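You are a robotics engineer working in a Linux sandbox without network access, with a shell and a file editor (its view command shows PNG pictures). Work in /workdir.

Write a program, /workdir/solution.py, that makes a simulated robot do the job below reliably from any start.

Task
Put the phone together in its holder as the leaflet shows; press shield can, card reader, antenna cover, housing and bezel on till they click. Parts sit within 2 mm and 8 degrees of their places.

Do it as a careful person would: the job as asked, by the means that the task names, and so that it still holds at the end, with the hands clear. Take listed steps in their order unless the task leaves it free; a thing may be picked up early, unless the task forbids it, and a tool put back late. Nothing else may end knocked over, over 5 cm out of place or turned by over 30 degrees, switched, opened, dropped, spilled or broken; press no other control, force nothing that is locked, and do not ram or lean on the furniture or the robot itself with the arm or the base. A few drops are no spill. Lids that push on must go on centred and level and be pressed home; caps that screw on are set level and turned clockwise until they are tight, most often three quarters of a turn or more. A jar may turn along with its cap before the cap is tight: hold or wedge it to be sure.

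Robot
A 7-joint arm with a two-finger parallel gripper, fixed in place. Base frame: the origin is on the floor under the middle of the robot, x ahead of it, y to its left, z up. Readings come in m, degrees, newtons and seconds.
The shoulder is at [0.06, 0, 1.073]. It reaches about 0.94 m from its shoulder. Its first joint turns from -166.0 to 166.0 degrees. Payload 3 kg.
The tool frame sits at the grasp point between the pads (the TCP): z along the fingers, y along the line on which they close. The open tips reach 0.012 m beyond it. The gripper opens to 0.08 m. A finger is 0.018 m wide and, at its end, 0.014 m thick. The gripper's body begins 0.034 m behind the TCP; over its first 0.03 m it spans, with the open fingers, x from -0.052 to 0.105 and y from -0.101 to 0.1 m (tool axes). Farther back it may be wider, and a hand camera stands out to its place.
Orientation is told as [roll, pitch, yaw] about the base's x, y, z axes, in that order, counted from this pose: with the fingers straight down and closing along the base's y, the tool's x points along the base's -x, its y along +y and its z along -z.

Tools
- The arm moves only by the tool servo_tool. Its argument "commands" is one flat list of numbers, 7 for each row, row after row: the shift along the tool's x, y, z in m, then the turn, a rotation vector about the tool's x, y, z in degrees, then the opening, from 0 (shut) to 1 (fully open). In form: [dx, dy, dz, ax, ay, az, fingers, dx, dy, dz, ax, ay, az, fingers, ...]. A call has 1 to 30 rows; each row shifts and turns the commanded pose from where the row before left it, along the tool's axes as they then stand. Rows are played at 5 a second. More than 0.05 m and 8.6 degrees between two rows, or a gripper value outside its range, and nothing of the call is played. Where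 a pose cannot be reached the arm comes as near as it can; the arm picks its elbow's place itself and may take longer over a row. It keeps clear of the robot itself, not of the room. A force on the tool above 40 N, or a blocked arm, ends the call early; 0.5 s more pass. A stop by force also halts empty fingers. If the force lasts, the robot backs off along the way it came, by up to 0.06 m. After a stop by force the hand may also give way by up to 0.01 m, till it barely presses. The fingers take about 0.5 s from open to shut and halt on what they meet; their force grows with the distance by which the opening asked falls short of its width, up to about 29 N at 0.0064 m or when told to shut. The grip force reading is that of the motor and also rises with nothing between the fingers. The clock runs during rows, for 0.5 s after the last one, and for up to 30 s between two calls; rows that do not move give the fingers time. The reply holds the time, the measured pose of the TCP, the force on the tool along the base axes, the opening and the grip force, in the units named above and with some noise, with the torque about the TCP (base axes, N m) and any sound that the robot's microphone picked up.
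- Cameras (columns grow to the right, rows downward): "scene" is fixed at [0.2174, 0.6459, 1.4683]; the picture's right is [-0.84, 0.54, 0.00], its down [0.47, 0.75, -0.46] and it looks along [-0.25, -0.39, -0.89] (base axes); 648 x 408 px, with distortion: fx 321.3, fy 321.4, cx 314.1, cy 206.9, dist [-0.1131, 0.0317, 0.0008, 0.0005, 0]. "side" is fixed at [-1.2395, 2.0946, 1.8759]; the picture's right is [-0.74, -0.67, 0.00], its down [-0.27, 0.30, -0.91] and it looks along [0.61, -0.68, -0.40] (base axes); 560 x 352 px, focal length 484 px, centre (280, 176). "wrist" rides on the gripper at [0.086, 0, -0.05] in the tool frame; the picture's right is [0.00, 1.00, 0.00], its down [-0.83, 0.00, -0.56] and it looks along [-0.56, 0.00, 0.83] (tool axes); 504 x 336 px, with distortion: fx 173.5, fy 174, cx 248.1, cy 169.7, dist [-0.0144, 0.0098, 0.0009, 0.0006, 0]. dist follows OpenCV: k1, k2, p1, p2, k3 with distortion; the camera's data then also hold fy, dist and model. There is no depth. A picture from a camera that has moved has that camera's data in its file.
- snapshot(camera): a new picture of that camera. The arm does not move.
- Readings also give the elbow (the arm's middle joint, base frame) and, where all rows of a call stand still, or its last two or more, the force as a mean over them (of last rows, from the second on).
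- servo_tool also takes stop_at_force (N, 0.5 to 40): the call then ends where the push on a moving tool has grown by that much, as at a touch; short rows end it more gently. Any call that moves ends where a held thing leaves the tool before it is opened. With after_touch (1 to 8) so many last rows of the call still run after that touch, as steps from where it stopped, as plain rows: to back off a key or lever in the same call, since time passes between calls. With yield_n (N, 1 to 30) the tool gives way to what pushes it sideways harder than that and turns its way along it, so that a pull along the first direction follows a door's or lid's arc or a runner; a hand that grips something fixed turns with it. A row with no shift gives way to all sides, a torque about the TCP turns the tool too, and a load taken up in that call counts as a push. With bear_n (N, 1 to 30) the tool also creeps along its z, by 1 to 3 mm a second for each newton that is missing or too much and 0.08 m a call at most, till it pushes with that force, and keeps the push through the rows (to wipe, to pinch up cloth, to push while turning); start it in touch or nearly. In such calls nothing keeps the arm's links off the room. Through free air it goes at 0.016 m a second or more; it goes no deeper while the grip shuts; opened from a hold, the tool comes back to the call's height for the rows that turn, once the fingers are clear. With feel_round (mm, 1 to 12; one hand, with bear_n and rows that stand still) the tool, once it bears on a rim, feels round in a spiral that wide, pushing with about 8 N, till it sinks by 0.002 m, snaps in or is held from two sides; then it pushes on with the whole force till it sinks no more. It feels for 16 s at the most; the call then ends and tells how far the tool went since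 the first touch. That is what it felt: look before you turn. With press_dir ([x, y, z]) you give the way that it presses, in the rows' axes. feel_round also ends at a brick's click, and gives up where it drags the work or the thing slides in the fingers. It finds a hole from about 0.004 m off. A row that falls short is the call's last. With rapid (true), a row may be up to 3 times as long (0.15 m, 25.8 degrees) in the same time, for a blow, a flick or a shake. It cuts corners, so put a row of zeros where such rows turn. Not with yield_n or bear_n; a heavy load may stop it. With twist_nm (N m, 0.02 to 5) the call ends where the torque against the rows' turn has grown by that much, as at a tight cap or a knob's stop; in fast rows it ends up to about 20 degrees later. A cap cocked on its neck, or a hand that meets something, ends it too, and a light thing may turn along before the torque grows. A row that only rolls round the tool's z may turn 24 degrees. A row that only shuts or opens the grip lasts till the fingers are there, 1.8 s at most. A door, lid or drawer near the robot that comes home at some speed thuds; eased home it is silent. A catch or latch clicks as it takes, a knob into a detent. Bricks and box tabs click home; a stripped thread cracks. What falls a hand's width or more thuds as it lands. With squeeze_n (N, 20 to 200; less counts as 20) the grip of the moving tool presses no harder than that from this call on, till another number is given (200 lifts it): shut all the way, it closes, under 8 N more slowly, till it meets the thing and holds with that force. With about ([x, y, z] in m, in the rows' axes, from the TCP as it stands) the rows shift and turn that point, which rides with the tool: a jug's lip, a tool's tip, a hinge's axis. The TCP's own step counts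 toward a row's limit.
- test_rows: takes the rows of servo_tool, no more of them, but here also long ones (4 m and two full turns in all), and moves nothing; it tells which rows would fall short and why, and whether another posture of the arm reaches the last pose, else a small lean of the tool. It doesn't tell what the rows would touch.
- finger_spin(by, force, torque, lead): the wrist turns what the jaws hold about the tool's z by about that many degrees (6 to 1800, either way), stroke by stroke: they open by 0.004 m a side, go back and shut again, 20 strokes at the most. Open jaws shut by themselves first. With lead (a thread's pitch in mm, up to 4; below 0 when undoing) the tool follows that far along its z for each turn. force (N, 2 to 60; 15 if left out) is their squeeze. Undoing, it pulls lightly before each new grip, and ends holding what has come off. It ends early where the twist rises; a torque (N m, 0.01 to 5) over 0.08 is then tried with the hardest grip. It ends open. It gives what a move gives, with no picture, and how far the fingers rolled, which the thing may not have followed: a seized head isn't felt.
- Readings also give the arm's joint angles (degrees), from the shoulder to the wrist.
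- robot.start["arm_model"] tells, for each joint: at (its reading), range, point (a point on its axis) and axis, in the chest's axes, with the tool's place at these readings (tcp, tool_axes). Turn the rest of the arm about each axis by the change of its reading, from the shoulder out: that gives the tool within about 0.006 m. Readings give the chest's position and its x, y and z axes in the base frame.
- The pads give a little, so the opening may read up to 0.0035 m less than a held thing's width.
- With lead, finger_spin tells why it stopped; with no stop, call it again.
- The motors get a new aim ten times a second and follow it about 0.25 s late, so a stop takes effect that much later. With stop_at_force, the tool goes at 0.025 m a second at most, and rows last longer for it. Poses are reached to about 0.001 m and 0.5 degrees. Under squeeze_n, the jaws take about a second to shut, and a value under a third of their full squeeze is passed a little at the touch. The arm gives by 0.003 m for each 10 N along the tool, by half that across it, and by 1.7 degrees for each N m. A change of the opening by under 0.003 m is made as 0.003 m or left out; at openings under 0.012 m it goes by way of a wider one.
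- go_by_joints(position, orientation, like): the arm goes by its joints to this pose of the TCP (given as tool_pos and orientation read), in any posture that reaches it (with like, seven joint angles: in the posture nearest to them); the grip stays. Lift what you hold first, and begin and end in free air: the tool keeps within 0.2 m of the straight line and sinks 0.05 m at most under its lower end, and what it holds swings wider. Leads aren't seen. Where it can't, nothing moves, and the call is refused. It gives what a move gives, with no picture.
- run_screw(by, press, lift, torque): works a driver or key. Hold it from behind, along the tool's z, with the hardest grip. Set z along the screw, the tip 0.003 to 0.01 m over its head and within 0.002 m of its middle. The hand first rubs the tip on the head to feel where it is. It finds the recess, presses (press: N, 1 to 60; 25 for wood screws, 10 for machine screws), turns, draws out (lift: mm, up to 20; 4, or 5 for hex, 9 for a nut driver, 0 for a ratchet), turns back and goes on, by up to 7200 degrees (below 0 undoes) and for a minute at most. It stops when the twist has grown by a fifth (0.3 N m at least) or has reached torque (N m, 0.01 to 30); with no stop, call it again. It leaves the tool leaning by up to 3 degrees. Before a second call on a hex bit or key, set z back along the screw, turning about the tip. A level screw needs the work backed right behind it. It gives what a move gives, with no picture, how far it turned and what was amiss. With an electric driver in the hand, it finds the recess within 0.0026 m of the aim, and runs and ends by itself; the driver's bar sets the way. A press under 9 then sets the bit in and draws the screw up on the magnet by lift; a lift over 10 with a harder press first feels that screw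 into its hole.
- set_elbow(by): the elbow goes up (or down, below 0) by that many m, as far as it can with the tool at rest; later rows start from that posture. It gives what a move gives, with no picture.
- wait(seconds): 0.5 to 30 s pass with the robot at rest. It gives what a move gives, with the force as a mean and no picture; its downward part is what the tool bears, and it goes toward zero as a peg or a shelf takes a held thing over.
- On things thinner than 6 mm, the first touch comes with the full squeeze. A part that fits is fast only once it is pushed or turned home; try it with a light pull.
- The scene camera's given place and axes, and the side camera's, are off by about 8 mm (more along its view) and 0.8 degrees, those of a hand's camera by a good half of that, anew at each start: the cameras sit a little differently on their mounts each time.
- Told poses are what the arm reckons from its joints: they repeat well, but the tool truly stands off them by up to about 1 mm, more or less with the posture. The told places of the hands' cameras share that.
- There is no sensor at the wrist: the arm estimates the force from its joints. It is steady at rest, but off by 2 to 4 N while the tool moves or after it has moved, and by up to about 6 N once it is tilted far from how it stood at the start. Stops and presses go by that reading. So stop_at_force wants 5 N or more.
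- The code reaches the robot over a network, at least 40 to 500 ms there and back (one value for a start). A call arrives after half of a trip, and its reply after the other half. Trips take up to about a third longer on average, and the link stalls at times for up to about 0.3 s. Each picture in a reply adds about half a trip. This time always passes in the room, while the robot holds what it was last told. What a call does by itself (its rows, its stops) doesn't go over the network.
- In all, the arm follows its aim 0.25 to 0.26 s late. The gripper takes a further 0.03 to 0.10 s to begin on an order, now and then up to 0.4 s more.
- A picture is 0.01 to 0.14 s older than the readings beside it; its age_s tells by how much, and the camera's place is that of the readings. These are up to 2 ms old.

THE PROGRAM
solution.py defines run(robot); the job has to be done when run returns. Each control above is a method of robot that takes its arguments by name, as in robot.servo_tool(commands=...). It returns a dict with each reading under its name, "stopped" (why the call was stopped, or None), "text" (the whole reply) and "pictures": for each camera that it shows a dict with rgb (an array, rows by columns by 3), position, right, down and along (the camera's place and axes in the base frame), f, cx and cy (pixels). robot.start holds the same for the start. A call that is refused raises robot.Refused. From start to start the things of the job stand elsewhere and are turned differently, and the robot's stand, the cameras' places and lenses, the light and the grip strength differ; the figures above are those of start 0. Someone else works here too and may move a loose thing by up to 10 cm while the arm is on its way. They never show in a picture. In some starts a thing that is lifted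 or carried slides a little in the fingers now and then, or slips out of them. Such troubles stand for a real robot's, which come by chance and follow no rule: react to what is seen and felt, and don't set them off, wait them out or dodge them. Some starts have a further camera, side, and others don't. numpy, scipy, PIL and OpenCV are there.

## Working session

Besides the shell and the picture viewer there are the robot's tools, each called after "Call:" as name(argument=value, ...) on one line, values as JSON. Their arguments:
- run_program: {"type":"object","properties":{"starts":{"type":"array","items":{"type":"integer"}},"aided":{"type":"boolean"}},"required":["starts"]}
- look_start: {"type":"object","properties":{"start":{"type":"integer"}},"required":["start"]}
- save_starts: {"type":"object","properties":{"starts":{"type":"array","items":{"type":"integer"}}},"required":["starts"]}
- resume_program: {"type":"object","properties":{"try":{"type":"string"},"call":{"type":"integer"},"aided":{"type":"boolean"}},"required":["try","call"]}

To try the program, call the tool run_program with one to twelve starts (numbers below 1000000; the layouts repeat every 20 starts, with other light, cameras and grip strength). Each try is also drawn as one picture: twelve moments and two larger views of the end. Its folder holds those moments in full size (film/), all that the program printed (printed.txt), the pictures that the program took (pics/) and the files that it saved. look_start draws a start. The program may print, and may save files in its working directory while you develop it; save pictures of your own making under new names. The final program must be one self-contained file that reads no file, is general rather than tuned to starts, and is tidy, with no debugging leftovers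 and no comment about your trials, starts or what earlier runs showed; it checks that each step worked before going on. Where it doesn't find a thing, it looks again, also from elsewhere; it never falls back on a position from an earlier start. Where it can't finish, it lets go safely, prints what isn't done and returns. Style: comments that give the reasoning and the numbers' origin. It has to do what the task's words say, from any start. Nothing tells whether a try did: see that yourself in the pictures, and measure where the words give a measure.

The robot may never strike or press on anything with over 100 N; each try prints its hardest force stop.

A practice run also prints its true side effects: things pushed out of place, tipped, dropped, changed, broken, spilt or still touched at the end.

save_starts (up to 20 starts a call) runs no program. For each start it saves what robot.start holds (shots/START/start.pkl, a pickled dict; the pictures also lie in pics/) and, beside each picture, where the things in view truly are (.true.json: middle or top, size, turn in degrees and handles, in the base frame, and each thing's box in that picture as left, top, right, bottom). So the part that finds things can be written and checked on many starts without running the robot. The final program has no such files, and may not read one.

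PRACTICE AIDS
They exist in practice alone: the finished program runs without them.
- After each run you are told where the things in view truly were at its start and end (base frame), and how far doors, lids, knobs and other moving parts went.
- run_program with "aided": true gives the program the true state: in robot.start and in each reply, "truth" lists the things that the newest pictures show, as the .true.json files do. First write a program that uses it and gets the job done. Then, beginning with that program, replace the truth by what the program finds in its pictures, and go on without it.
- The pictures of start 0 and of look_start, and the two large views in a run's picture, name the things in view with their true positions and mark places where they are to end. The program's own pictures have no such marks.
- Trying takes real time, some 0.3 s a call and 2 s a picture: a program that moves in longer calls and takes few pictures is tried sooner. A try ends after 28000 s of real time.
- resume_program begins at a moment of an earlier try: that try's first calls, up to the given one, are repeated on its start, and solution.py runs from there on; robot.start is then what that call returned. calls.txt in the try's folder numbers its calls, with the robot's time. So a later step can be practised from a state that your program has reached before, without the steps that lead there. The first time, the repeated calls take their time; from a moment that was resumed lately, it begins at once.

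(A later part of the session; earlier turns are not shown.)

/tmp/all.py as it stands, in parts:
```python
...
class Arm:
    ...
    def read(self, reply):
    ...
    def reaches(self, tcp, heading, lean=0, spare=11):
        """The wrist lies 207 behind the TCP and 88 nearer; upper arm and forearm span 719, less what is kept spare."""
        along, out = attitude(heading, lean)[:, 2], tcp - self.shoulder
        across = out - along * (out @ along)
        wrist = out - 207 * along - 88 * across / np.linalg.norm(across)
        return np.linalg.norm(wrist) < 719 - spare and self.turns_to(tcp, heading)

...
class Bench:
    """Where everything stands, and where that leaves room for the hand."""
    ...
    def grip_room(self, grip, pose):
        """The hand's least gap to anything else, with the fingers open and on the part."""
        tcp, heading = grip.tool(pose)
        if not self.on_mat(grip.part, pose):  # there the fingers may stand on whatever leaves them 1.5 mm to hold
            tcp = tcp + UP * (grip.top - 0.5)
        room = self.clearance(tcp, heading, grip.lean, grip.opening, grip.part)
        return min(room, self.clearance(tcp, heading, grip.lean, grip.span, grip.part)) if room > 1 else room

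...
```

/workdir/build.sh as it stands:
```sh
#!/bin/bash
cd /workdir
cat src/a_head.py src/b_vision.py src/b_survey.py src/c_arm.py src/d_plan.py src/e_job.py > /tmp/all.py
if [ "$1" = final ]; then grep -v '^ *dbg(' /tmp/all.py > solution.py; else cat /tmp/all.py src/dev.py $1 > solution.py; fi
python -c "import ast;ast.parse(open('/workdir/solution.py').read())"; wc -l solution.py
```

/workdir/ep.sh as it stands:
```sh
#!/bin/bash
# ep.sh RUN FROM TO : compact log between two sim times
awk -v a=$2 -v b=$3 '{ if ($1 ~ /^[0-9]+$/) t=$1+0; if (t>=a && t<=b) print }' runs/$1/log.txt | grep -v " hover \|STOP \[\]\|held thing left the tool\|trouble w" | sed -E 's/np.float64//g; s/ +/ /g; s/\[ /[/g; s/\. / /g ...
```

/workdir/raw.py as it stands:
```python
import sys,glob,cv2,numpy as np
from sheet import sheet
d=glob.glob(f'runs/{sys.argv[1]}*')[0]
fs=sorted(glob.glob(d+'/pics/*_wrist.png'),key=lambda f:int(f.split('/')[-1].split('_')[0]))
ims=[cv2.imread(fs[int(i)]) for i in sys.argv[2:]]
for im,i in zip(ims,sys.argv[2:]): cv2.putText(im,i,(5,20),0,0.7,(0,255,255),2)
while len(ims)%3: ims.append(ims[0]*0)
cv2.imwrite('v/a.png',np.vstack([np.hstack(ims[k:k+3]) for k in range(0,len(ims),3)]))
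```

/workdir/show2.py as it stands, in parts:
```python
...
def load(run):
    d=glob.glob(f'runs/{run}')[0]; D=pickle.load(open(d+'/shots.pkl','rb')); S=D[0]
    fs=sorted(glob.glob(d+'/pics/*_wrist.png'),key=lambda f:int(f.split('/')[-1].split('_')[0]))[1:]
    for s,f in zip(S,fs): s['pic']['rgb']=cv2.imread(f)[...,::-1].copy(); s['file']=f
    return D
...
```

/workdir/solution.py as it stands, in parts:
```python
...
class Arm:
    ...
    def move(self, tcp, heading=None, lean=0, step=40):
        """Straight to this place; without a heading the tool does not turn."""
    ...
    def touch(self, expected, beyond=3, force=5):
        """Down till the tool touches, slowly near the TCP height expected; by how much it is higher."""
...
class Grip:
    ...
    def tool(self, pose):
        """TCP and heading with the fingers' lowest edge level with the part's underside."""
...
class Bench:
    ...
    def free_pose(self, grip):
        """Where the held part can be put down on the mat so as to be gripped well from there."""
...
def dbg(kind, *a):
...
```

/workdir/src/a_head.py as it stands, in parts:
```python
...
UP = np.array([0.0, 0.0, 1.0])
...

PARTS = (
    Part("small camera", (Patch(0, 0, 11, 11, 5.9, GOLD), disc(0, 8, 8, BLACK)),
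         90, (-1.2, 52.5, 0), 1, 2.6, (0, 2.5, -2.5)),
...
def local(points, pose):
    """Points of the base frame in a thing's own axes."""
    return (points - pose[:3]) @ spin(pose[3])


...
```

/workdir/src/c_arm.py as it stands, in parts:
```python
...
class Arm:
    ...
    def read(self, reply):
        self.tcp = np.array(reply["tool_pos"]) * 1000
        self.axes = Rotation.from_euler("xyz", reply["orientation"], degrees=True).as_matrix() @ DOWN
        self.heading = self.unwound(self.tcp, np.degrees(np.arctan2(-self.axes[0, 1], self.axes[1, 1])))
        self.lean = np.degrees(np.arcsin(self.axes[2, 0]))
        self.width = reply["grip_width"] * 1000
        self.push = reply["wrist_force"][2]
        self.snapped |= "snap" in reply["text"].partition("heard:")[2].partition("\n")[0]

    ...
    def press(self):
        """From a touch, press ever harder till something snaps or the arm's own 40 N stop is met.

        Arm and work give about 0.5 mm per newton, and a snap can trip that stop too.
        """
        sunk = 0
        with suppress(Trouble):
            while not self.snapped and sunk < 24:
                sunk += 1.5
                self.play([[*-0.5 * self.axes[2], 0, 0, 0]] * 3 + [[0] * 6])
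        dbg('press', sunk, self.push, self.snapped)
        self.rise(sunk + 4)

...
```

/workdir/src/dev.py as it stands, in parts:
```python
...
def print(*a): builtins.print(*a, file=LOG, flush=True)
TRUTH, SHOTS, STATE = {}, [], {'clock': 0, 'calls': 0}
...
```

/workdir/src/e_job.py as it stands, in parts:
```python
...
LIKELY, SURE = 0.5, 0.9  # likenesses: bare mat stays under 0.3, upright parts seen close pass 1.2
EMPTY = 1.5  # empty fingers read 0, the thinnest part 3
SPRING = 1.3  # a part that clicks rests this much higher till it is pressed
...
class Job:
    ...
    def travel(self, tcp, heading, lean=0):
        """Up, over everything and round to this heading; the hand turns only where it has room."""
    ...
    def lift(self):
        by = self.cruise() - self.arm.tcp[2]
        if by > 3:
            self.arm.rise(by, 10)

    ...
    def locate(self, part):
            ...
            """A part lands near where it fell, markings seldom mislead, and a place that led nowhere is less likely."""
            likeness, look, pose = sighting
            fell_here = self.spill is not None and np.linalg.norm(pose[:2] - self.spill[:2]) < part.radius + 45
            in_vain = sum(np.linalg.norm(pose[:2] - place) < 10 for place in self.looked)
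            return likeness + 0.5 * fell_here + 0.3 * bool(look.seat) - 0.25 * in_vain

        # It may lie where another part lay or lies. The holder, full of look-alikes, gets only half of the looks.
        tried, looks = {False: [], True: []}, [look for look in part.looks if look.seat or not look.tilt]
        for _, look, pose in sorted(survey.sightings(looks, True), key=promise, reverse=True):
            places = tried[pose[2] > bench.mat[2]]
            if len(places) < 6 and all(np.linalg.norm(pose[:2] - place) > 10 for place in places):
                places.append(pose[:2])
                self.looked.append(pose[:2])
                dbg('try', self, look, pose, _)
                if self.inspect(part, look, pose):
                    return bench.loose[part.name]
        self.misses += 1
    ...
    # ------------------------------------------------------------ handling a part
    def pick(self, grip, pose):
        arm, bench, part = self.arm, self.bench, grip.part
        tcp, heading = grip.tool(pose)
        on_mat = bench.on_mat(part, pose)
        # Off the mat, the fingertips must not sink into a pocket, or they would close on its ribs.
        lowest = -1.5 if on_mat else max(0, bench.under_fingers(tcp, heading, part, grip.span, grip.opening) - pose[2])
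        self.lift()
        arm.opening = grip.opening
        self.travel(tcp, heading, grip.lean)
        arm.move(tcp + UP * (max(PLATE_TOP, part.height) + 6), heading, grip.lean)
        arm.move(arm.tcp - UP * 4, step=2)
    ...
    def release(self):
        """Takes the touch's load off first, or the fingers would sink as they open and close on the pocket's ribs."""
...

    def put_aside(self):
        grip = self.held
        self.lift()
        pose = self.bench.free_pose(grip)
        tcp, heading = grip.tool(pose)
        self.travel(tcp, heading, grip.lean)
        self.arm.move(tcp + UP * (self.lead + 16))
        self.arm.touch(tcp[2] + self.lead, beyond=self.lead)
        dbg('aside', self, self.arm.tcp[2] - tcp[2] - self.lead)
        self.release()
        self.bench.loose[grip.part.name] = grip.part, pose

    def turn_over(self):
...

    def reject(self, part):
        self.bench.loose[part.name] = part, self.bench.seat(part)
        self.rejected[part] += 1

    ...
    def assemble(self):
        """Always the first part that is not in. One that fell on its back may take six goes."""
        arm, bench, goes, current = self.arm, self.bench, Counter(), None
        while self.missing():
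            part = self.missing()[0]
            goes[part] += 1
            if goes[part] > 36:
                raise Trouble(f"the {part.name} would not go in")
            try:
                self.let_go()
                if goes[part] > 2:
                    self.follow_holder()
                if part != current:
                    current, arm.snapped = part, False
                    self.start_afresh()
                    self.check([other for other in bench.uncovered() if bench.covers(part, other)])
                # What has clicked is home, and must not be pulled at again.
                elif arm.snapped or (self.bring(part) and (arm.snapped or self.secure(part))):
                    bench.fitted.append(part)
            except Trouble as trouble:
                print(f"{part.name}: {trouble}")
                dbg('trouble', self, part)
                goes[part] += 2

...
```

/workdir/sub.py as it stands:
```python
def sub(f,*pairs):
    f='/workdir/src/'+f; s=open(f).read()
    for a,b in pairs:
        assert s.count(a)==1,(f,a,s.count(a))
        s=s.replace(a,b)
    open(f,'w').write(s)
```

Call:
run_program(starts=[400,403,404,405,406,407,409,410,411,414,417,419], aided=true)

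```text
start 400: the program ran to its end; ended at 908 s after 483 calls; force stops 1, the hardest at 40 N; side effects: none; picture: runs/041_start400/film.png
truly, at the start (base frame, m): main camera middle [0.486, 0.492, 0.751], turned 83.0 degrees; small camera middle [0.343, 0.636, 0.751], turned 165.0 degrees; earpiece middle [0.364, 0.313, 0.75], turned -15.0 degrees; loudspeaker middle [0.414, 0.414, 0.75], turned 158.0 degrees; charging port middle [0.419, 0.547, 0.749], turned 136.0 degrees; haptic motor middle [0.426, 0.482, 0.75], turned -36.0 degrees; main board middle [0.13, 0.536, 0.75], turned 68.0 degrees; pouch battery middle [0.293, 0.619, 0.751], turned -45.0 degrees; shield can middle [0.523, 0.449, 0.749], turned -114.0 degrees; card reader middle [0.297, 0.376, 0.749], turned -121.0 degrees; antenna cover middle [0.199, 0.48, 0.749], turned -57.0 degrees; back housing middle [0.191, 0.636, 0.754], turned -45.0 degrees; camera bezel middle [0.399, 0.356, 0.75], turned 84.0 degrees; phone frame middle [0.322, 0.506, 0.774], turned -45.0 degrees; work tray middle [0.322, 0.506, 0.756], turned -45.0 degrees
truly, at the end (base frame, m): pouch battery middle [0.315, 0.5, 0.778], turned -45.0 degrees; back housing middle [0.322, 0.506, 0.779], turned -45.0 degrees; camera bezel middle [0.353, 0.55, 0.787], turned -45.0 degrees; phone frame middle [0.322, 0.506, 0.774], turned -45.0 degrees; work tray middle [0.322, 0.506, 0.756], turned -45.0 degrees; phone leaflet middle [0.456, 0.746, 0.873], turned -38.0 degrees
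END 670 s real 908.0 s sim 484 calls

start 403: the program ran to its end; ended at 972 s after 540 calls; force stops 2, the hardest at 40 N; side effects: none; picture: runs/041_start403/film.png
truly, at the start (base frame, m): main camera middle [0.646, -0.065, 0.751], turned 127.0 degrees; small camera middle [0.571, -0.016, 0.751], turned -141.0 degrees; earpiece middle [0.654, 0.083, 0.75], turned -90.0 degrees; loudspeaker middle [0.432, 0.019, 0.75], turned -58.0 degrees; charging port middle [0.542, -0.113, 0.749], turned 88.0 degrees; haptic motor middle [0.64, 0.197, 0.75], turned 14.0 degrees; main board middle [0.509, 0.157, 0.75], turned -54.0 degrees; pouch battery middle [0.595, 0.181, 0.751], turned -90.0 degrees; shield can middle [0.519, 0.013, 0.749], turned 70.0 degrees; card reader middle [0.434, -0.111, 0.749], turned 43.0 degrees; antenna cover middle [0.463, 0.181, 0.749], turned -90.0 degrees; back housing middle [0.535, 0.265, 0.754], turned -90.0 degrees; camera bezel middle [0.447, -0.036, 0.75], turned 77.0 degrees; phone frame middle [0.535, 0.08, 0.774], turned -90.0 degrees; work tray middle [0.535, 0.08, 0.756], turned -90.0 degrees
truly, at the end (base frame, m): pouch battery middle [0.526, 0.081, 0.778], turned -90.0 degrees; back housing middle [0.535, 0.08, 0.779], turned -90.0 degrees; camera bezel middle [0.588, 0.089, 0.787], turned -90.0 degrees; phone frame middle [0.535, 0.08, 0.774], turned -90.0 degrees; work tray middle [0.535, 0.08, 0.756], turned -90.0 degrees; phone leaflet middle [0.818, -0.046, 0.873], turned -80.0 degrees
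END 975 s real 972.1 s sim 541 calls

start 404: the program ran to its end; ended at 1407 s after 735 calls; force stops 0; side effects: none; picture: runs/041_start404/film.png
truly, at the start (base frame, m): main camera middle [0.421, 0.401, 0.751], turned -43.0 degrees; small camera middle [0.496, 0.629, 0.751], turned 108.0 degrees; earpiece middle [0.6, 0.464, 0.75], turned -51.0 degrees; loudspeaker middle [0.561, 0.567, 0.75], turned -141.0 degrees; charging port middle [0.549, 0.507, 0.749], turned -135.0 degrees; haptic motor middle [0.57, 0.448, 0.75], turned -78.0 degrees; main board middle [0.316, 0.521, 0.75], turned 34.0 degrees; pouch battery middle [0.427, 0.591, 0.751], turned 134.0 degrees; shield can middle [0.499, 0.433, 0.749], turned -72.0 degrees; card reader middle [0.532, 0.332, 0.749], turned -60.0 degrees; antenna cover middle [0.26, 0.555, 0.749], turned -150.0 degrees; back housing middle [0.332, 0.636, 0.754], turned -45.0 degrees; camera bezel middle [0.589, 0.535, 0.75], turned -103.0 degrees; phone frame middle [0.463, 0.506, 0.774], turned -45.0 degrees; work tray middle [0.463, 0.506, 0.756], turned -45.0 degrees
truly, at the end (base frame, m): back housing middle [0.463, 0.506, 0.779], turned -45.0 degrees; camera bezel middle [0.494, 0.55, 0.787], turned -45.0 degrees; phone frame middle [0.463, 0.506, 0.774], turned -45.0 degrees; work tray middle [0.463, 0.506, 0.756], turned -45.0 degrees; phone leaflet middle [0.692, 0.722, 0.873], turned -47.0 degrees
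END 1038 s real 1406.4 s sim 736 calls

start 405: the program ran to its end; ended at 978 s after 509 calls; force stops 1, the hardest at 40 N; side effects: none; picture: runs/041_start405/film.png
truly, at the start (base frame, m): main camera middle [0.453, 0.527, 0.751], turned -128.0 degrees; small camera middle [0.507, 0.469, 0.751], turned 39.0 degrees; earpiece middle [0.556, 0.567, 0.75], turned 27.0 degrees; loudspeaker middle [0.501, 0.536, 0.75], turned 90.0 degrees; charging port middle [0.388, 0.48, 0.749], turned -151.0 degrees; haptic motor middle [0.425, 0.487, 0.75], turned 27.0 degrees; main board middle [0.288, 0.664, 0.75], turned -144.0 degrees; pouch battery middle [0.328, 0.725, 0.751], turned -45.0 degrees; shield can middle [0.359, 0.511, 0.749], turned -121.0 degrees; card reader middle [0.442, 0.666, 0.749], turned 132.0 degrees; antenna cover middle [0.158, 0.654, 0.749], turned -156.0 degrees; back housing middle [0.226, 0.742, 0.754], turned -45.0 degrees; camera bezel middle [0.435, 0.441, 0.75], turned 59.0 degrees; phone frame middle [0.357, 0.612, 0.774], turned -45.0 degrees; work tray middle [0.357, 0.612, 0.756], turned -45.0 degrees
truly, at the end (base frame, m): pouch battery middle [0.351, 0.606, 0.778], turned -45.0 degrees; back housing middle [0.357, 0.612, 0.779], turned -45.0 degrees; camera bezel middle [0.388, 0.656, 0.787], turned -45.0 degrees; phone frame middle [0.357, 0.612, 0.774], turned -45.0 degrees; work tray middle [0.357, 0.612, 0.756], turned -45.0 degrees; phone leaflet middle [0.465, 0.876, 0.873], turned -50.0 degrees
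END 938 s real 977.8 s sim 510 calls

start 406: the program ran to its end; ended at 1308 s after 605 calls; force stops 1, the hardest at 40 N; side effects: none; picture: runs/041_start406/film.png
truly, at the start (base frame, m): main camera middle [0.309, 0.815, 0.751], turned 119.0 degrees; small camera middle [0.278, 0.838, 0.751], turned 142.0 degrees; earpiece middle [0.449, 0.554, 0.75], turned -129.0 degrees; loudspeaker middle [0.41, 0.506, 0.75], turned -68.0 degrees; charging port middle [0.349, 0.548, 0.749], turned -127.0 degrees; haptic motor middle [0.491, 0.535, 0.75], turned 62.0 degrees; main board middle [0.249, 0.686, 0.75], turned 21.0 degrees; pouch battery middle [0.293, 0.761, 0.751], turned -45.0 degrees; shield can middle [0.288, 0.529, 0.749], turned -45.0 degrees; card reader middle [0.376, 0.453, 0.749], turned -64.0 degrees; antenna cover middle [0.206, 0.636, 0.749], turned -92.0 degrees; back housing middle [0.128, 0.713, 0.754], turned -14.0 degrees; camera bezel middle [0.521, 0.613, 0.75], turned 130.0 degrees; phone frame middle [0.322, 0.647, 0.774], turned -45.0 degrees
truly, at the end (base frame, m): main board middle [0.344, 0.67, 0.777], turned -45.0 degrees; pouch battery middle [0.316, 0.642, 0.778], turned -45.0 degrees; back housing middle [0.322, 0.648, 0.779], turned -45.0 degrees; camera bezel middle [0.353, 0.691, 0.787], turned -45.0 degrees; phone frame middle [0.322, 0.648, 0.774], turned -45.0 degrees; work tray middle [0.322, 0.647, 0.756], turned -45.0 degrees; phone leaflet middle [0.541, 0.843, 0.873], turned -36.0 degrees
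END 937 s real 1306.8 s sim 606 calls

start 407: the program ran to its end; ended at 1427 s after 699 calls; force stops 0; side effects: none; picture: runs/041_start407/film.png
truly, at the start (base frame, m): main camera middle [0.481, 0.464, 0.751], turned -8.0 degrees; small camera middle [0.361, 0.511, 0.751], turned -116.0 degrees; earpiece middle [0.281, 0.594, 0.75], turned 47.0 degrees; loudspeaker middle [0.594, 0.587, 0.75], turned -125.0 degrees; charging port middle [0.632, 0.566, 0.749], turned -13.0 degrees; haptic motor middle [0.527, 0.628, 0.75], turned -155.0 degrees; main board middle [0.346, 0.672, 0.75], turned -45.0 degrees; pouch battery middle [0.388, 0.713, 0.751], turned 149.0 degrees; shield can middle [0.458, 0.54, 0.749], turned -114.0 degrees; card reader middle [0.559, 0.547, 0.749], turned -23.0 degrees; antenna cover middle [0.322, 0.558, 0.749], turned 151.0 degrees; back housing middle [0.297, 0.742, 0.754], turned -45.0 degrees; camera bezel middle [0.568, 0.466, 0.75], turned 57.0 degrees
truly, at the end (base frame, m): main board middle [0.45, 0.634, 0.777], turned -45.0 degrees; pouch battery middle [0.422, 0.605, 0.778], turned -45.0 degrees; back housing middle [0.428, 0.612, 0.779], turned -45.0 degrees; camera bezel middle [0.459, 0.656, 0.787], turned -45.0 degrees; phone frame middle [0.428, 0.612, 0.774], turned -45.0 degrees; work tray middle [0.428, 0.612, 0.756], turned -45.0 degrees; phone leaflet middle [0.664, 0.782, 0.873], turned -33.0 degrees
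END 1038 s real 1426.1 s sim 700 calls

start 409: the program ran to its end; ended at 1312 s after 678 calls; force stops 0; side effects: none; picture: runs/041_start409/film.png
truly, at the start (base frame, m): main camera middle [0.395, 0.665, 0.751], turned 86.0 degrees; small camera middle [0.46, 0.569, 0.751], turned 61.0 degrees; earpiece middle [0.368, 0.703, 0.749], turned -165.0 degrees; loudspeaker middle [0.388, 0.433, 0.75], turned -135.0 degrees; charging port middle [0.447, 0.505, 0.749], turned -34.0 degrees; haptic motor middle [0.354, 0.597, 0.75], turned 74.0 degrees; main board middle [0.199, 0.544, 0.75], turned -72.0 degrees; pouch battery middle [0.234, 0.779, 0.751], turned -119.0 degrees; shield can middle [0.41, 0.624, 0.749], turned -168.0 degrees; card reader middle [0.289, 0.729, 0.749], turned 153.0 degrees; antenna cover middle [0.151, 0.593, 0.749], turned -12.0 degrees; back housing middle [0.127, 0.706, 0.754], turned -47.0 degrees; camera bezel middle [0.33, 0.403, 0.75], turned 12.0 degrees; phone frame middle [0.286, 0.612, 0.774], turned -45.0 degrees; work tray middle [0.286, 0.612, 0.756], turned -45.0 degrees; phone leaflet middle [0.502, 0.759, 0.873], turned -48.0 degrees
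truly, at the end (base frame, m): pouch battery middle [0.28, 0.606, 0.778], turned -45.0 degrees; back housing middle [0.286, 0.612, 0.779], turned -45.0 degrees; camera bezel middle [0.317, 0.656, 0.787], turned -45.0 degrees; phone frame middle [0.286, 0.612, 0.774], turned -45.0 degrees; work tray middle [0.286, 0.612, 0.756], turned -45.0 degrees; phone leaflet middle [0.502, 0.759, 0.873], turned -48.0 degrees
END 1291 s real 1311.7 s sim 679 calls

start 410: the program ran to its end; ended at 1153 s after 579 calls; force stops 0; side effects: none; picture: runs/041_start410/film.png
truly, at the start (base frame, m): main camera middle [0.47, 0.443, 0.751], turned 161.0 degrees; small camera middle [0.429, 0.414, 0.751], turned -145.0 degrees; earpiece middle [0.45, 0.349, 0.75], turned -142.0 degrees; loudspeaker middle [0.464, 0.298, 0.75], turned 63.0 degrees; charging port middle [0.327, 0.583, 0.749], turned 142.0 degrees; haptic motor middle [0.434, 0.479, 0.75], turned 179.0 degrees; main board middle [0.24, 0.496, 0.75], turned -45.0 degrees; pouch battery middle [0.293, 0.549, 0.751], turned -45.0 degrees; shield can middle [0.404, 0.371, 0.749], turned -9.0 degrees; card reader middle [0.493, 0.409, 0.749], turned -118.0 degrees; antenna cover middle [0.197, 0.436, 0.749], turned -78.0 degrees; back housing middle [0.191, 0.566, 0.754], turned -45.0 degrees; camera bezel middle [0.387, 0.301, 0.75], turned 56.0 degrees; phone frame middle [0.322, 0.435, 0.774], turned -45.0 degrees
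truly, at the end (base frame, m): main board middle [0.344, 0.457, 0.777], turned -45.0 degrees; pouch battery middle [0.316, 0.429, 0.778], turned -45.0 degrees; antenna cover middle [0.288, 0.401, 0.782], turned -44.0 degrees; back housing middle [0.322, 0.435, 0.779], turned -45.0 degrees; camera bezel middle [0.353, 0.479, 0.787], turned -45.0 degrees; phone frame middle [0.322, 0.435, 0.774], turned -45.0 degrees; work tray middle [0.322, 0.435, 0.756], turned -45.0 degrees; phone leaflet middle [0.5, 0.642, 0.873], turned -53.0 degrees
END 865 s real 1152.9 s sim 580 calls

start 411: the program ran to its end; ended at 1435 s after 691 calls; force stops 2, the hardest at 40 N; side effects: none; picture: runs/041_start411/film.png
truly, at the start (base frame, m): main camera middle [0.59, 0.455, 0.751], turned -111.0 degrees; small camera middle [0.672, 0.521, 0.751], turned -62.0 degrees; earpiece middle [0.527, 0.426, 0.75], turned -103.0 degrees; loudspeaker middle [0.569, 0.407, 0.75], turned -139.0 degrees; charging port middle [0.556, 0.466, 0.749], turned 128.0 degrees; haptic motor middle [0.677, 0.485, 0.75], turned 47.0 degrees; main board middle [0.303, 0.592, 0.75], turned 98.0 degrees; pouch battery middle [0.472, 0.643, 0.751], turned 132.0 degrees; shield can middle [0.522, 0.354, 0.749], turned 13.0 degrees; card reader middle [0.614, 0.578, 0.749], turned 89.0 degrees; antenna cover middle [0.427, 0.581, 0.749], turned 103.0 degrees; back housing middle [0.368, 0.672, 0.754], turned -45.0 degrees; camera bezel middle [0.65, 0.418, 0.75], turned -114.0 degrees
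truly, at the end (base frame, m): pouch battery middle [0.493, 0.535, 0.778], turned -45.0 degrees; back housing middle [0.499, 0.542, 0.779], turned -45.0 degrees; camera bezel middle [0.529, 0.585, 0.787], turned -45.0 degrees; phone frame middle [0.499, 0.542, 0.774], turned -45.0 degrees; work tray middle [0.499, 0.541, 0.756], turned -45.0 degrees; phone leaflet middle [0.774, 0.674, 0.873], turned -37.0 degrees
END 1016 s real 1434.0 s sim 692 calls

start 414: the program ran to its end; ended at 1066 s after 567 calls; force stops 0; side effects: none; picture: runs/041_start414/film.png
truly, at the start (base frame, m): main camera middle [0.382, 0.464, 0.751], turned 18.0 degrees; small camera middle [0.429, 0.619, 0.751], turned 57.0 degrees; earpiece middle [0.553, 0.513, 0.75], turned 60.0 degrees; loudspeaker middle [0.296, 0.46, 0.75], turned -115.0 degrees; charging port middle [0.379, 0.662, 0.749], turned 145.0 degrees; haptic motor middle [0.361, 0.374, 0.75], turned -4.0 degrees; main board middle [0.242, 0.648, 0.75], turned -69.0 degrees; pouch battery middle [0.293, 0.69, 0.751], turned -45.0 degrees; shield can middle [0.462, 0.518, 0.749], turned 133.0 degrees; card reader middle [0.492, 0.563, 0.749], turned -112.0 degrees; antenna cover middle [0.233, 0.508, 0.749], turned -77.0 degrees; back housing middle [0.191, 0.707, 0.754], turned -45.0 degrees; camera bezel middle [0.412, 0.424, 0.75], turned 79.0 degrees
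truly, at the end (base frame, m): loudspeaker middle [0.278, 0.552, 0.777], turned -45.0 degrees; main board middle [0.344, 0.599, 0.777], turned -45.0 degrees; pouch battery middle [0.316, 0.57, 0.778], turned -45.0 degrees; shield can middle [0.337, 0.606, 0.78], turned -45.0 degrees; antenna cover middle [0.288, 0.543, 0.782], turned 135.0 degrees; back housing middle [0.322, 0.577, 0.779], turned -45.0 degrees; camera bezel middle [0.353, 0.62, 0.787], turned -45.0 degrees; phone frame middle [0.322, 0.577, 0.774], turned -45.0 degrees; work tray middle [0.322, 0.576, 0.756], turned -45.0 degrees; phone leaflet middle [0.426, 0.823, 0.873], turned -48.0 degrees
END 830 s real 1065.9 s sim 568 calls

start 417: the program ran to its end; ended at 1010 s after 508 calls; force stops 0; side effects: none; picture: runs/041_start417/film.png
truly, at the start (base frame, m): main camera middle [0.355, 0.366, 0.751], turned 78.0 degrees; small camera middle [0.281, 0.378, 0.751], turned -154.0 degrees; earpiece middle [0.437, 0.296, 0.75], turned 79.0 degrees; loudspeaker middle [0.38, 0.31, 0.75], turned -135.0 degrees; charging port middle [0.453, 0.539, 0.749], turned -131.0 degrees; haptic motor middle [0.433, 0.376, 0.75], turned 179.0 degrees; main board middle [0.178, 0.492, 0.75], turned 124.0 degrees; pouch battery middle [0.328, 0.584, 0.751], turned -45.0 degrees; shield can middle [0.525, 0.445, 0.749], turned 25.0 degrees; card reader middle [0.455, 0.407, 0.749], turned 28.0 degrees; antenna cover middle [0.284, 0.486, 0.749], turned -150.0 degrees; back housing middle [0.226, 0.601, 0.754], turned -45.0 degrees; camera bezel middle [0.421, 0.573, 0.75], turned -45.0 degrees
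truly, at the end (base frame, m): pouch battery middle [0.351, 0.464, 0.778], turned -45.0 degrees; back housing middle [0.357, 0.471, 0.779], turned -45.0 degrees; camera bezel middle [0.388, 0.514, 0.787], turned -45.0 degrees; phone frame middle [0.357, 0.471, 0.774], turned -45.0 degrees; work tray middle [0.357, 0.47, 0.756], turned -45.0 degrees; phone leaflet middle [0.628, 0.603, 0.873], turned -33.0 degrees
END 642 s real 1009.4 s sim 509 calls

start 419: the program ran to its end; ended at 1327 s after 693 calls; force stops 1, the hardest at 40 N; side effects: none; picture: runs/041_start419/film.png
truly, at the start (base frame, m): main camera middle [0.245, 0.643, 0.751], turned -33.0 degrees; small camera middle [0.457, 0.444, 0.751], turned -168.0 degrees; earpiece middle [0.354, 0.242, 0.75], turned 13.0 degrees; loudspeaker middle [0.433, 0.373, 0.75], turned -73.0 degrees; charging port middle [0.332, 0.271, 0.749], turned -117.0 degrees; haptic motor middle [0.388, 0.418, 0.75], turned 93.0 degrees; main board middle [0.247, 0.469, 0.75], turned 166.0 degrees; pouch battery middle [0.301, 0.559, 0.751], turned -24.0 degrees; shield can middle [0.425, 0.48, 0.749], turned 71.0 degrees; card reader middle [0.468, 0.339, 0.749], turned -137.0 degrees; antenna cover middle [0.188, 0.41, 0.749], turned 2.0 degrees; back housing middle [0.191, 0.566, 0.754], turned -45.0 degrees; camera bezel middle [0.488, 0.397, 0.75], turned -164.0 degrees; phone frame middle [0.322, 0.435, 0.774], turned -45.0 degrees; work tray middle [0.322, 0.435, 0.756], turned -45.0 degrees
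truly, at the end (base frame, m): pouch battery middle [0.316, 0.428, 0.778], turned -45.0 degrees; back housing middle [0.322, 0.435, 0.779], turned -45.0 degrees; camera bezel middle [0.353, 0.479, 0.787], turned -45.0 degrees; phone frame middle [0.322, 0.435, 0.774], turned -45.0 degrees; work tray middle [0.322, 0.435, 0.756], turned -45.0 degrees; phone leaflet middle [0.531, 0.625, 0.873], turned -48.0 degrees
END 1576 s real 1326.5 s sim 694 calls
```

```bash
cd /workdir && cp -r src src_041 && python anom.py 041 2>&1 | cut -c1-210 | head -120
```

```text
400 105 srv | 294 PORT aside | FINAL 13 []
403 99 srv | 289 EARPIEC aside | 412 LOUDSPE aside | 615 BOARD aside | FINAL 13 []
404 109 srv | 193 SMALL put#3 1.4 | 201 SMALL put#4 -0.4 | 280 EARPIEC aside | 361 PORT aside | 455 LOUDSPE aside | 772 srv | 931 BATTERY aside | pouch battery: stopped in row 5: the held thing left the tool; t
405 108 srv | 695 READER aside | FINAL 13 []
406 123 srv | 171 SMALL aside | 302 MAIN aside | main camera: the fingers are empty | 370 srv | 439 MAIN aside | 1024 BATTERY aside | FINAL 13 []
407 113 srv | 298 PORT aside | 398 LOUDSPE aside | 503 MOTOR aside | 632 COVER aside | antenna cover: a finger met something beside it | 722 srv main board | 776 COVER aside | antenna cover: the fingers are emp
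409 99 srv earpiece | 202 MAIN aside | 303 srv | 473 EARPIEC aside | 664 MOTOR aside | 815 BOARD aside | 907 CAN aside | 1001 READER aside | 1090 BATTERY aside | FINAL 13 []
410 115 srv | 221 MAIN aside | main camera: a finger met something beside it | 314 srv | 478 PORT aside | 616 MOTOR aside | FINAL 13 []
411 117 srv | 161 SMALL aside | earpiece: the fingers are empty | 363 srv | antenna cover: stopped in row 2: the force on the tool passed its limi | 862 READER aside | 1043 BATTERY aside | pouch battery: stoppe
414 106 srv | 301 PORT aside | 507 COVER aside | antenna cover: the fingers are empty | 599 srv | FINAL 13 []
417 114 srv | 483 COVER aside | 915 BEZEL aside | FINAL 13 []
419 98 srv | 219 MAIN put#3 2.6 | 226 MAIN put#4 1.0 | 234 MAIN put#5 1.0 | 401 MOTOR aside | 556 BOARD aside | main board: stopped in row 12: the held thing left the tool; the comma | 649 srv main board | 750 
round 12 [6.9 7.  7.6 9.3 9.5]
deck 12 [747.  747.  747.3 748.2 748.4]
floor 206 [-0.5 -0.2  0.   0.3  7. ]
put 158 [-1.3 -0.9 -0.1  1.2  4.7]
rose 197 [0.3 0.7 1.  1.6 2.6]
seatlike 255 [1.  1.3 1.7 2.5 2.9]
top 255 [-0.7 -0.5 -0.1  0.2  0.6]
press 59 [ 0.   1.4  9.  19.5 21. ]
{'SMALL': 0.33, 'MAIN': 0.08, 'EARPIEC': 0.25, 'PORT': 0.08, 'LOUDSPE': 0.0, 'MOTOR': 0.08, 'COVER': 0.0, 'BOARD': 0.08, 'CAN': 0.08, 'READER': 0.0, 'BATTERY': 0.08, 'HOUSING': 0.08, 'BEZEL': 0.17}
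```

```bash
cd /workdir && grep -h FINAL runs/041*/log.txt | sort | uniq -c; grep -hE "^[a-z ]+: " runs/041*/log.txt | cut -c1-100; echo; ./ep.sh runs/041_start407 590 900 | cut -c1-200; echo; ./ep.sh runs/041_start410 190 260 | cut -c1-200; echo;  grep -B8 -A6 "antenna cover: stopped" runs/041_start411/log.txt | cut -c1-230; grep -E " press " runs/041*/log.txt | awk '$5<3' | cut -c1-100
```

```text
     12 FINAL 13 []
pouch battery: stopped in row 5: the held thing left the tool; the commanded pose is now the measure
main camera: the fingers are empty
antenna cover: a finger met something beside it
antenna cover: the fingers are empty
main camera: a finger met something beside it
earpiece: the fingers are empty
antenna cover: stopped in row 2: the force on the tool passed its limit at 40 N (the readings are fr
pouch battery: stopped in row 2: the held thing left the tool; the commanded pose is now the measure
antenna cover: the fingers are empty
main board: stopped in row 12: the held thing left the tool; the commanded pose is now the measured 



 665 309 p62 grip w 17.1 lead 0.8 [-0.6  0.7]
 673 311 p62 hover w 17.1
 681 315 p62 put [0. 0.] high -1.3 [0.  0.4]
 684 317 p62 rose 1.1
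 688 321 p63 seat [-0.6 -0.6] 0.0 like 1.78 m2.5 [0.1 0.1 1.1] -0 t0
 697 324 p63 top -0.4
 706 330 p63 press 9.0 15.3 True
   STOP ['stopped in row 2: the force on the tool passed its limit at 40 N (the readings are from after the stop); the commanded pose is now the measured one'] [55.9, 40.0, -4.7, 103.7, 5.4, 36.2, 93.2] [0.3, 0.2, -45.2]
antenna cover: stopped in row 2: the force on the tool passed its limit at 40 N (the readings are from after the stop); the commanded pose is now the measured one
 707 331 p63 trouble w 0.0 [ -0.5 -47.6  48.5]
 717 336 p65 follow [ 0.  -0.1  0.1] [ 0.8  0.5 17.6] -0 t0
 733 342 p66 pick MAIN BOARD like 1.52 t90 s0 l0 g2 0 [-0.1 -0.2 -0.4] 0 t0 floor -0.1 [0.5 0.6]
 739 346 p66 grip w 49.2 lead 0.9 [0.3 0.2]
 746 348 p66 hover w 49.2
 753 351 p66 put [0. 0.] high -0.3 [ 0.4 -0.3]
runs/041_start411/log.txt:1028 484 p79 press 1.5 3.4 True
runs/041_start419/log.txt:1131 574 p84 press 0 1.3 Trueawk: fatal: cannot open file `runs/runs/041_start407/log.txt' for reading: No such file or directory
awk: fatal: cannot open file `runs/runs/041_start410/log.txt' for reading: No such file or directory
```

```bash
cd /workdir && ./ep.sh 041_start407 590 960 | cut -c1-200; echo; ./ep.sh 041_start410 190 360 | cut -c1-200; echo; ./ep.sh 041_start414 480 660 | cut -c1-200; echo; ./ep.sh 041_start419 1090 1140 | cut -c1-200
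```

```text
595 p48 top 0.0
597 p49 seat [-0.2 -0.3] 0.0 like 1.86 m2.8 [-1 0.1 0 ] -0 t0
605 p49 top -0.1
608 p50 seat [0.8 1 ] 0.0 like 2.05 m2.6 [-0.2 0.1 0 ] -0 t0
615 p50 top -0.3
632 p51 pick ANTENNA COVER like 1.84 t90 s0 l0 g4 None [0.4 0.4 0 ] -0 t0 floor 0.0
637 p51 grip w 47.2 lead 0.1 
646 p51 aside 6.1
647 p51 rose 0.7
659 p53 follow [0.1 0 0.1] [-0.2 0.3 18 ] -0 t0
672 p54 pick ANTENNA COVER like 1.68 t0 s0 l0 g4 0 [-0 0.2 0 ] -0 t15 floor 6.1
cover: a finger met something beside it
683 p56 follow [0.1 -0.1 0 ] [-0.3 0.3 18 ] -0 t0
722 p70 srv ['board'] low []
765 p71 feel 5.9 9.9
776 p71 pick ANTENNA COVER like 1.32 t180 s0 l0 g4 None [-1.4 -0.6 -5.9] -0 t14 floor 0.2
782 p71 grip w 0.0 lead 2.3 
cover: the fingers are empty
792 p73 follow [-0.1 -0.1 -0.1] [-0.3 0.5 18 ] 0 t0
832 p87 srv [] low []
885 p88 feel 4.3 8.3
903 p88 slid [-33.9 33.9 0 ]
914 p90 follow [-0.1 0.2 0.1] [-0.1 0.4 18 ] -0 t0
934 p91 feel -0.1 3.9
947 p91 pick ANTENNA COVER like 1.87 t0 s0 l0 g4 0 [-0.5 0.2 0 ] -0 t0 floor 0.2
952 p91 grip w 17.2 lead 1.1 

191 p28 seat [0.2 0.2] 0.0 like 1.72 m2.5 [0.8 0.2 -0.5] -0 t0
198 p28 top 0.1
221 p29 pick MAIN CAMERA like 1.87 t75 s0 l0 g2 None [1.2 -0.2 -0.5] -0 t0 floor 0.3
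227 p29 grip w 13.1 lead 0.0 
 TOUCH again 1.1 0.6
238 p29 aside 0.6
240 p29 rose 0.7
252 p31 follow [0.1 0.1 0.2] [0.9 0.2 17.5] -0 t0
266 p32 pick MAIN CAMERA like 2.42 t0 s0 l0 g4 0 [0.5 -0.2 -0.5] 0 t0 floor 4.5
mc: a finger met something beside it
275 p34 follow [0.1 0.1 -0.1] [0.9 0 17.5] -0 t0
314 p48 srv [] low []
355 p49 feel 0.0 8.0

481 p43 top -0.1
484 p44 seat [-0.1 -0.4] -1.1 like 1.72 m2.3 [0.4 -0.2 -0.3] -1 t0
490 p44 top -0.3
507 p45 pick ANTENNA COVER like 1.07 t0 s-23.4 l0 g4 None [0.4 0.1 -0.3] -0 t0 floor 0.1
512 p45 grip w 17.0 lead 1.0 
521 p45 aside 0.3
522 p45 rose 0.8
535 p47 follow [0 0.1 0 ] [0.7 0 17.7] -0 t0
549 p48 pick ANTENNA COVER like 1.16 t0 s0 l0 g4 0 [16.9 -87.6 -0.3] 2 t0 floor 0.2
554 p48 grip w 0.0 lead 0.9 
cover: the fingers are empty
564 p50 follow [0.1 0 -0.1] [0.6 -0 17.7] -0 t0
599 p64 srv [] low [('shield can', 0.65)]
644 p65 feel 0.1 4.1
654 p65 pick ANTENNA COVER like 1.20 t0 s0 l0 g4 0 [-0.6 -0.5 -0.3] -0 t0 floor 0.1
659 p65 grip w 17.0 lead 1.5 

1103 p83 pick CARD READER like 2.10 t0 s0 l0 g4 0 [-1 0.3 -0.5] -0 t0 floor -0.2
1108 p83 grip w 16.1 lead 1.1 
1119 p83 put [0 0] high 0.1
1120 p83 rose 1.1
1124 p84 seat [-0.5 0.4] 0.3 like 1.97 m2.7 [-1.3 -0.1 0.7] 0 t0
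1131 p84 top -0.4
1131 p84 press 0 1.3 True
```

```bash
cd /workdir && python - <<'E'
import pickle,numpy as np
np.set_printoptions(suppress=True,linewidth=200,precision=1)
exec(open('src/a_head.py').read())
S,fr,leaf=pickle.load(open('runs/041_start410/shots.pkl','rb'))
for k in (25,31,40):
    T=S[k]['truth']; print(k,{n[:9]:np.round(local(np.array(t['centre'])*1000,fr)[:2]).astype(int).tolist() for n,t in T.items() if n not in('work tray','phone leaflet')})
E
./ep.sh 041_start410 355 400 | cut -c1-200; python raw.py 041_start410 31 33 48 2>&1 | tail -1
```

```text
25 {'main came': [100, 110], 'small cam': [91, 61], 'earpiece': [152, 29], 'loudspeak': [198, 3], 'charging ': [-100, 109], 'haptic mo': [49, 110], 'main boar': [-101, -14], 'pouch bat': [-100, 61], 'shield ca': [104, 13], 'card read': [140, 102], 'antenna c': [-89, -87], 'back hous': [-185, 1], 'camera be': [141, -49], 'phone fra': [1, 0]}
31 {'main came': [85, -33], 'small cam': [0, 53], 'earpiece': [152, 29], 'loudspeak': [198, 3], 'charging ': [-100, 109], 'haptic mo': [49, 110], 'main boar': [-101, -14], 'pouch bat': [-100, 61], 'shield ca': [92, -67], 'card read': [140, 102], 'antenna c': [-89, -87], 'back hous': [-185, 1], 'camera be': [141, -49], 'phone fra': [1, 0]}
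40 {'main came': [85, -33], 'small cam': [0, 53], 'earpiece': [152, 29], 'loudspeak': [198, 3], 'charging ': [-100, 109], 'haptic mo': [49, 110], 'main boar': [-101, -14], 'pouch bat': [-100, 61], 'shield ca': [92, -67], 'card read': [140, 102], 'antenna c': [-89, -87], 'back hous': [-185, 1], 'camera be': [141, -49], 'phone fra': [1, 0]}
355 p49 feel 0.0 8.0
366 p49 pick MAIN CAMERA like 2.24 t180 s0 l0 g4 0 [0.2 -0.7 -0.5] -0 t0 floor 0.1
372 p49 grip w 13.1 lead 2.5 
386 p49 put [0 0] high 0.8
393 p49 put [0 0] high 1.0
394 p49 rose 0.9
399 p50 seat [0.2 -0.2] 0.0 like 1.64 m2.1 [0.6 -0.1 -0.5] -0 t0
```

```bash
cd /workdir && python - <<'E'
from sub import sub
sub('e_job.py',
('''    def put_aside(self):
        grip = self.held
        self.lift()
        pose = self.bench.free_pose(grip)
        tcp, heading = grip.tool(pose)
        self.travel(tcp, heading, grip.lean)
        self.arm.move(tcp + UP * (self.lead + 16))
        self.arm.touch(tcp[2] + self.lead, beyond=self.lead)
        dbg('aside', self, self.arm.tcp[2] - tcp[2] - self.lead)
        self.release()
        self.bench.loose[grip.part.name] = grip.part, pose
''','''    def set_down(self):
        """Lowers the held part onto a free spot of the mat; its pose there, and how much too high it stands."""
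        self.lift()
        pose = self.bench.free_pose(self.held)
        tcp, heading = self.held.tool(pose)
        self.travel(tcp, heading, self.held.lean)
        self.arm.move(tcp + UP * (self.lead + 16))
        return pose, self.arm.touch(tcp[2] + self.lead, beyond=self.lead)

    def put_aside(self):
        part = self.held.part
        pose, high = self.set_down()
        dbg('aside', self, high)
        if high > 2.5:  # the thinnest part is 3.6: one has come to lie there since the last look
            self.bench.loose["unseen"] = replace(part, name="unseen"), pose
            pose, _ = self.set_down()
            dbg('aside', self, _)
        self.release()
        self.bench.loose[part.name] = part, pose
'''),
('''        """Always the first part that is not in. One that fell on its back may take six goes."""
''','''        """Always the first part that is not in, in the leaflet's order."""
'''),
("            if goes[part] > 36:\n","            if goes[part] > MOST_GOES:\n"),
("            if goes[part] > 2:\n","            if goes[part] > 2:  # the first go checks what it will cover, the second should fit it\n"),
("EMPTY = 1.5 ","MOST_GOES = 36  # for one part: turning it over takes about six, and one that ends in trouble counts three\nEMPTY = 1.5 "),
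('''    def pick(self, grip, pose):
''','''    def pick(self, grip, pose):
        """The open fingers go down beside the part till they touch, rise to the grip's height and shut."""
'''),
('''    def reject(self, part):
''','''    def reject(self, part):
        """The part counts as loose again, to be sought at its seat first."""
'''),
("        for _, look, pose in sorted(survey","        for _, look, pose in sorted(survey"))
s=open('src/b_survey.py').read()
if not s.startswith('# ---'): open('src/b_survey.py','w').write('# ---------------------------------------------------------------- telling the parts\n'+s)
sub('a_head.py',("PARTS = (\n","# In the order of the leaflet's steps.\nPARTS = (\n"))
E
./build.sh final; awk 'length>120 {print FNR": "length}' solution.py; cat > lint.py <<'E'
import ast,re,sys
src=open('solution.py').read(); t=ast.parse(src)
# unused locals / names / methods
for f in ast.walk(t):
    if isinstance(f,ast.FunctionDef):
        st={n.id for n in ast.walk(f) if isinstance(n,ast.Name) and isinstance(n.ctx,ast.Store)}|{a.arg for a in f.args.args}
        ld={n.id for n in ast.walk(f) if isinstance(n,ast.Name) and isinstance(n.ctx,ast.Load)}
        u=st-ld-{'_','self'}
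        if u: print('unused in',f.name,u)
        if len(re.findall(r'\b'+f.name+r'\b',src))<2: print('unused def',f.name)
for n in t.body:
    names=[x.id for x in ast.walk(n) if isinstance(n,ast.Assign) and isinstance(x,ast.Name) and isinstance(x.ctx,ast.Store)]+[a.asname or a.name for a in getattr(n,'names',[])]
    for x in names:
        if len(re.findall(r'\b'+x+r'\b',src))<2: print('unused global',x)
st={n.attr for n in ast.walk(t) if isinstance(n,ast.Attribute) and isinstance(n.ctx,ast.Store)}; ld={n.attr for n in ast.walk(t) if isinstance(n,ast.Attribute) and isinstance(n.ctx,ast.Load)}
print('attrs never read',st-ld); print([w for w in ('dbg','truth','open(','pickle','TODO') if w in src])
E
python lint.py; grep -n "^# ---" solution.py; grep -n -B3 -A1 "telling the parts" solution.py | cut -c1-100
```

```text
1527 solution.py
attrs never read {'push'}
[]
24:# ---------------------------------------------------------------- the things
161:# ---------------------------------------------------------------- geometry
190:# ---------------------------------------------------------------- pictures
411:# ---------------------------------------------------------------- telling the parts
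595:# ---------------------------------------------------------------- the arm
723:# ---------------------------------------------------------------- planning
1020:# ---------------------------------------------------------------- the job
408-    return x[:6], np.array([x[6], x[7], frame[2], x[8]]), hits
409-
410-
411:# ---------------------------------------------------------------- telling the parts
412-def edges_of(part, first=0):
```

```bash
cd /workdir && python - <<'E'
from sub import sub
sub('c_arm.py',('        self.push = reply["wrist_force"][2]\n',''),("dbg('press', sunk, self.push, self.snapped)","dbg('press', self, sunk, 0, self.snapped)"))
E
grep -n "press" src/dev.py anom.py | cut -c1-160; sed -i "s/dbg('press', self, sunk, 0, self.snapped)/dbg('press', sunk, 0, self.snapped)/" src/c_arm.py; cat chaos.py; ./build.sh
```

```text
src/dev.py:5:np.set_printoptions(suppress=True, linewidth=200, precision=1)
anom.py:31:        elif k=='press': st['press'].append(float(w[4]) if w[4][0].isdigit() else 0)


# ---- development only: lets go of parts on the way, to practise the recoveries
STATE['cap'] = 3200; CH = {'done': set(), 'kind': None, 'p': 0.42}
_insert = Job.insert
def insert(self):
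    rng = CH.setdefault('rng', np.random.default_rng(int(abs(self.bench.frame.sum()) * 1e4)))
    name = self.held.part.name
    if name not in CH['done']:
        CH['done'].add(name)
        if rng.random() < CH['p']: CH.update(kind=rng.choice(['lift', 'main', 'down'], p=[.08, .8, .12]), job=self, name=name)
    try: return _insert(self)
    finally: CH['kind'] = None
Job.insert = insert
def chaos(call, k):
    if not CH['kind']: return call(**k)
    rows = np.reshape(k['commands'], (-1, 7)); total = rows[:, :3].sum(0) * 1000; J = CH['job']
    flat = np.hypot(*rows[:, :2].T).sum() * 1000
    kind = 'main' if flat > 25 else 'lift' if total[2] < -15 else 'down' if total[2] > 10 else None
    if kind != CH['kind']: return call(**k)
    CH['kind'] = None
    at = int((len(rows) - 1) * CH['rng'].random() ** 0.7)
    rows = np.r_[rows, np.zeros((3, 7))][:at + 3]; rows[at:, 6] = min(1, (J.arm.width + 10) / 80)
    r = call(commands=[float(x) for x in rows.ravel()])
    print('%4d %3d p%d chaos' % (STATE['clock'], STATE['calls'] - 1, len(SHOTS)), CH['name'].upper(), kind)
    return dict(r, stopped='the held thing left the tool')
STATE['chaos'] = chaos
1641 solution.py
```

Call:
run_program(starts=[407], aided=true)

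```text
start 407: the program ran to its end; ended at 1493 s after 737 calls; force stops 0; side effects: none; picture: runs/042_start407/film.png
truly, at the start (base frame, m): main camera middle [0.481, 0.464, 0.751], turned -8.0 degrees; small camera middle [0.361, 0.511, 0.751], turned -116.0 degrees; earpiece middle [0.281, 0.594, 0.75], turned 47.0 degrees; loudspeaker middle [0.594, 0.587, 0.75], turned -125.0 degrees; charging port middle [0.632, 0.566, 0.749], turned -13.0 degrees; haptic motor middle [0.527, 0.628, 0.75], turned -155.0 degrees; main board middle [0.346, 0.672, 0.75], turned -45.0 degrees; pouch battery middle [0.388, 0.713, 0.751], turned 149.0 degrees; shield can middle [0.458, 0.54, 0.749], turned -114.0 degrees; card reader middle [0.559, 0.547, 0.749], turned -23.0 degrees; antenna cover middle [0.322, 0.558, 0.749], turned 151.0 degrees; back housing middle [0.297, 0.742, 0.754], turned -45.0 degrees; camera bezel middle [0.568, 0.466, 0.75], turned 57.0 degrees
truly, at the end (base frame, m): main board middle [0.45, 0.634, 0.777], turned -45.0 degrees; pouch battery middle [0.422, 0.606, 0.778], turned -45.0 degrees; back housing middle [0.428, 0.612, 0.779], turned -45.0 degrees; camera bezel middle [0.459, 0.656, 0.787], turned -46.0 degrees; phone frame middle [0.428, 0.612, 0.774], turned -45.0 degrees; work tray middle [0.428, 0.612, 0.756], turned -45.0 degrees; phone leaflet middle [0.664, 0.782, 0.873], turned -33.0 degrees
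END 754 s real 1492.5 s sim 738 calls
```

```bash
cd /workdir && grep -A9 "pick ANTENNA" runs/042_start407/log.txt | cut -c1-150 | head -30; grep -E "^[a-z ]+: |FINAL" runs/042_start407/log.txt | cut -c1-120
```

```text
 624 314 p51 pick ANTENNA COVER like 1.87 t90 s0 l0 g4 None [-0.   0.6  0.1] -1 t0 floor 0.4 [-0.3  0.2]
 630 318 p51 grip w 47.2 lead 0.8 [-0.2  0.4]
   STOP ['stopped in row 2: the held thing left the tool; the commanded pose is now the measured one'] [56.3, 46.3, 14.5, 97.2, -17.2, 38.7, 18.6] [-0
antenna cover: stopped in row 2: the held thing left the tool; the commanded pose is now the measured one
 635 321 p51 trouble w 35.5 [-106.2  -84.6   28.8]
 649 328 p53 follow [-0.1  0.  -0.1] [-0.1  0.6 18.1] -0 t0
 688 356 p67 survey missing [] low []
 722 361 p68 feel 0.3 4.3
 734 366 p68 pick ANTENNA COVER like 1.71 t0 s0 l0 g4 0 [-0.1  0.3  0.1] -1 t0 floor 0.3 [-0.3  0.5]
 739 370 p68 grip w 17.2 lead 0.0 [-0.3  0.7]
 748 372 p68 hover w 17.2
 754 375 p68 put [0. 0.] high -0.6 [0.  0.1]
 756 376 p68 rose 1.0
 760 380 p69 seat [-0.9 -0. ] 0.3 like 1.81 m2.6 [-1.   0.3  1.6] -0 t0
 767 383 p69 top 0.1
 775 388 p69 press 7.5 0 True
 792 396 p70 pick MAIN BOARD like 2.22 t90 s0 l0 g4 0 [0.3 0.  0.1] 0 t0 floor 0.2 [-0.4  0.1]
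 797 400 p70 grip w 49.1 lead 0.7 [ 0.1 -0.4]
antenna cover: stopped in row 2: the held thing left the tool; the commanded pose is now the measured one
pouch battery: stopped in row 12: the held thing left the tool; the commanded pose is now the measured one
FINAL 13 []
```

```bash
cd /workdir && cat >> chaos.py <<'E'
STATE['cap'] = 3600; CH['p'] = 0.33
_free = Bench.free_pose
def free_pose(self, grip):
    pose = _free(self, grip)
    if 'unseen' not in self.loose and grip.part.seat and not grip.lean and CH.setdefault('forced', 0) < 1:
        for p, q in self.loose.values():
            t = np.r_[q[:3], pose[3]]
            if p.radius > 12 and p.height < 8 and self.grip_room(grip, t + (0, 0, p.height + 2, 0)) > 1.5 and self.arm.reaches(*grip.tool(t)):
                CH['forced'] += 1; print('%4d %3d p%d forced onto' % (STATE['clock'], STATE['calls'] - 1, len(SHOTS)), p.name); return t
    return pose
Bench.free_pose = free_pose
E
./build.sh chaos.py
```

```text
1679 solution.py
```

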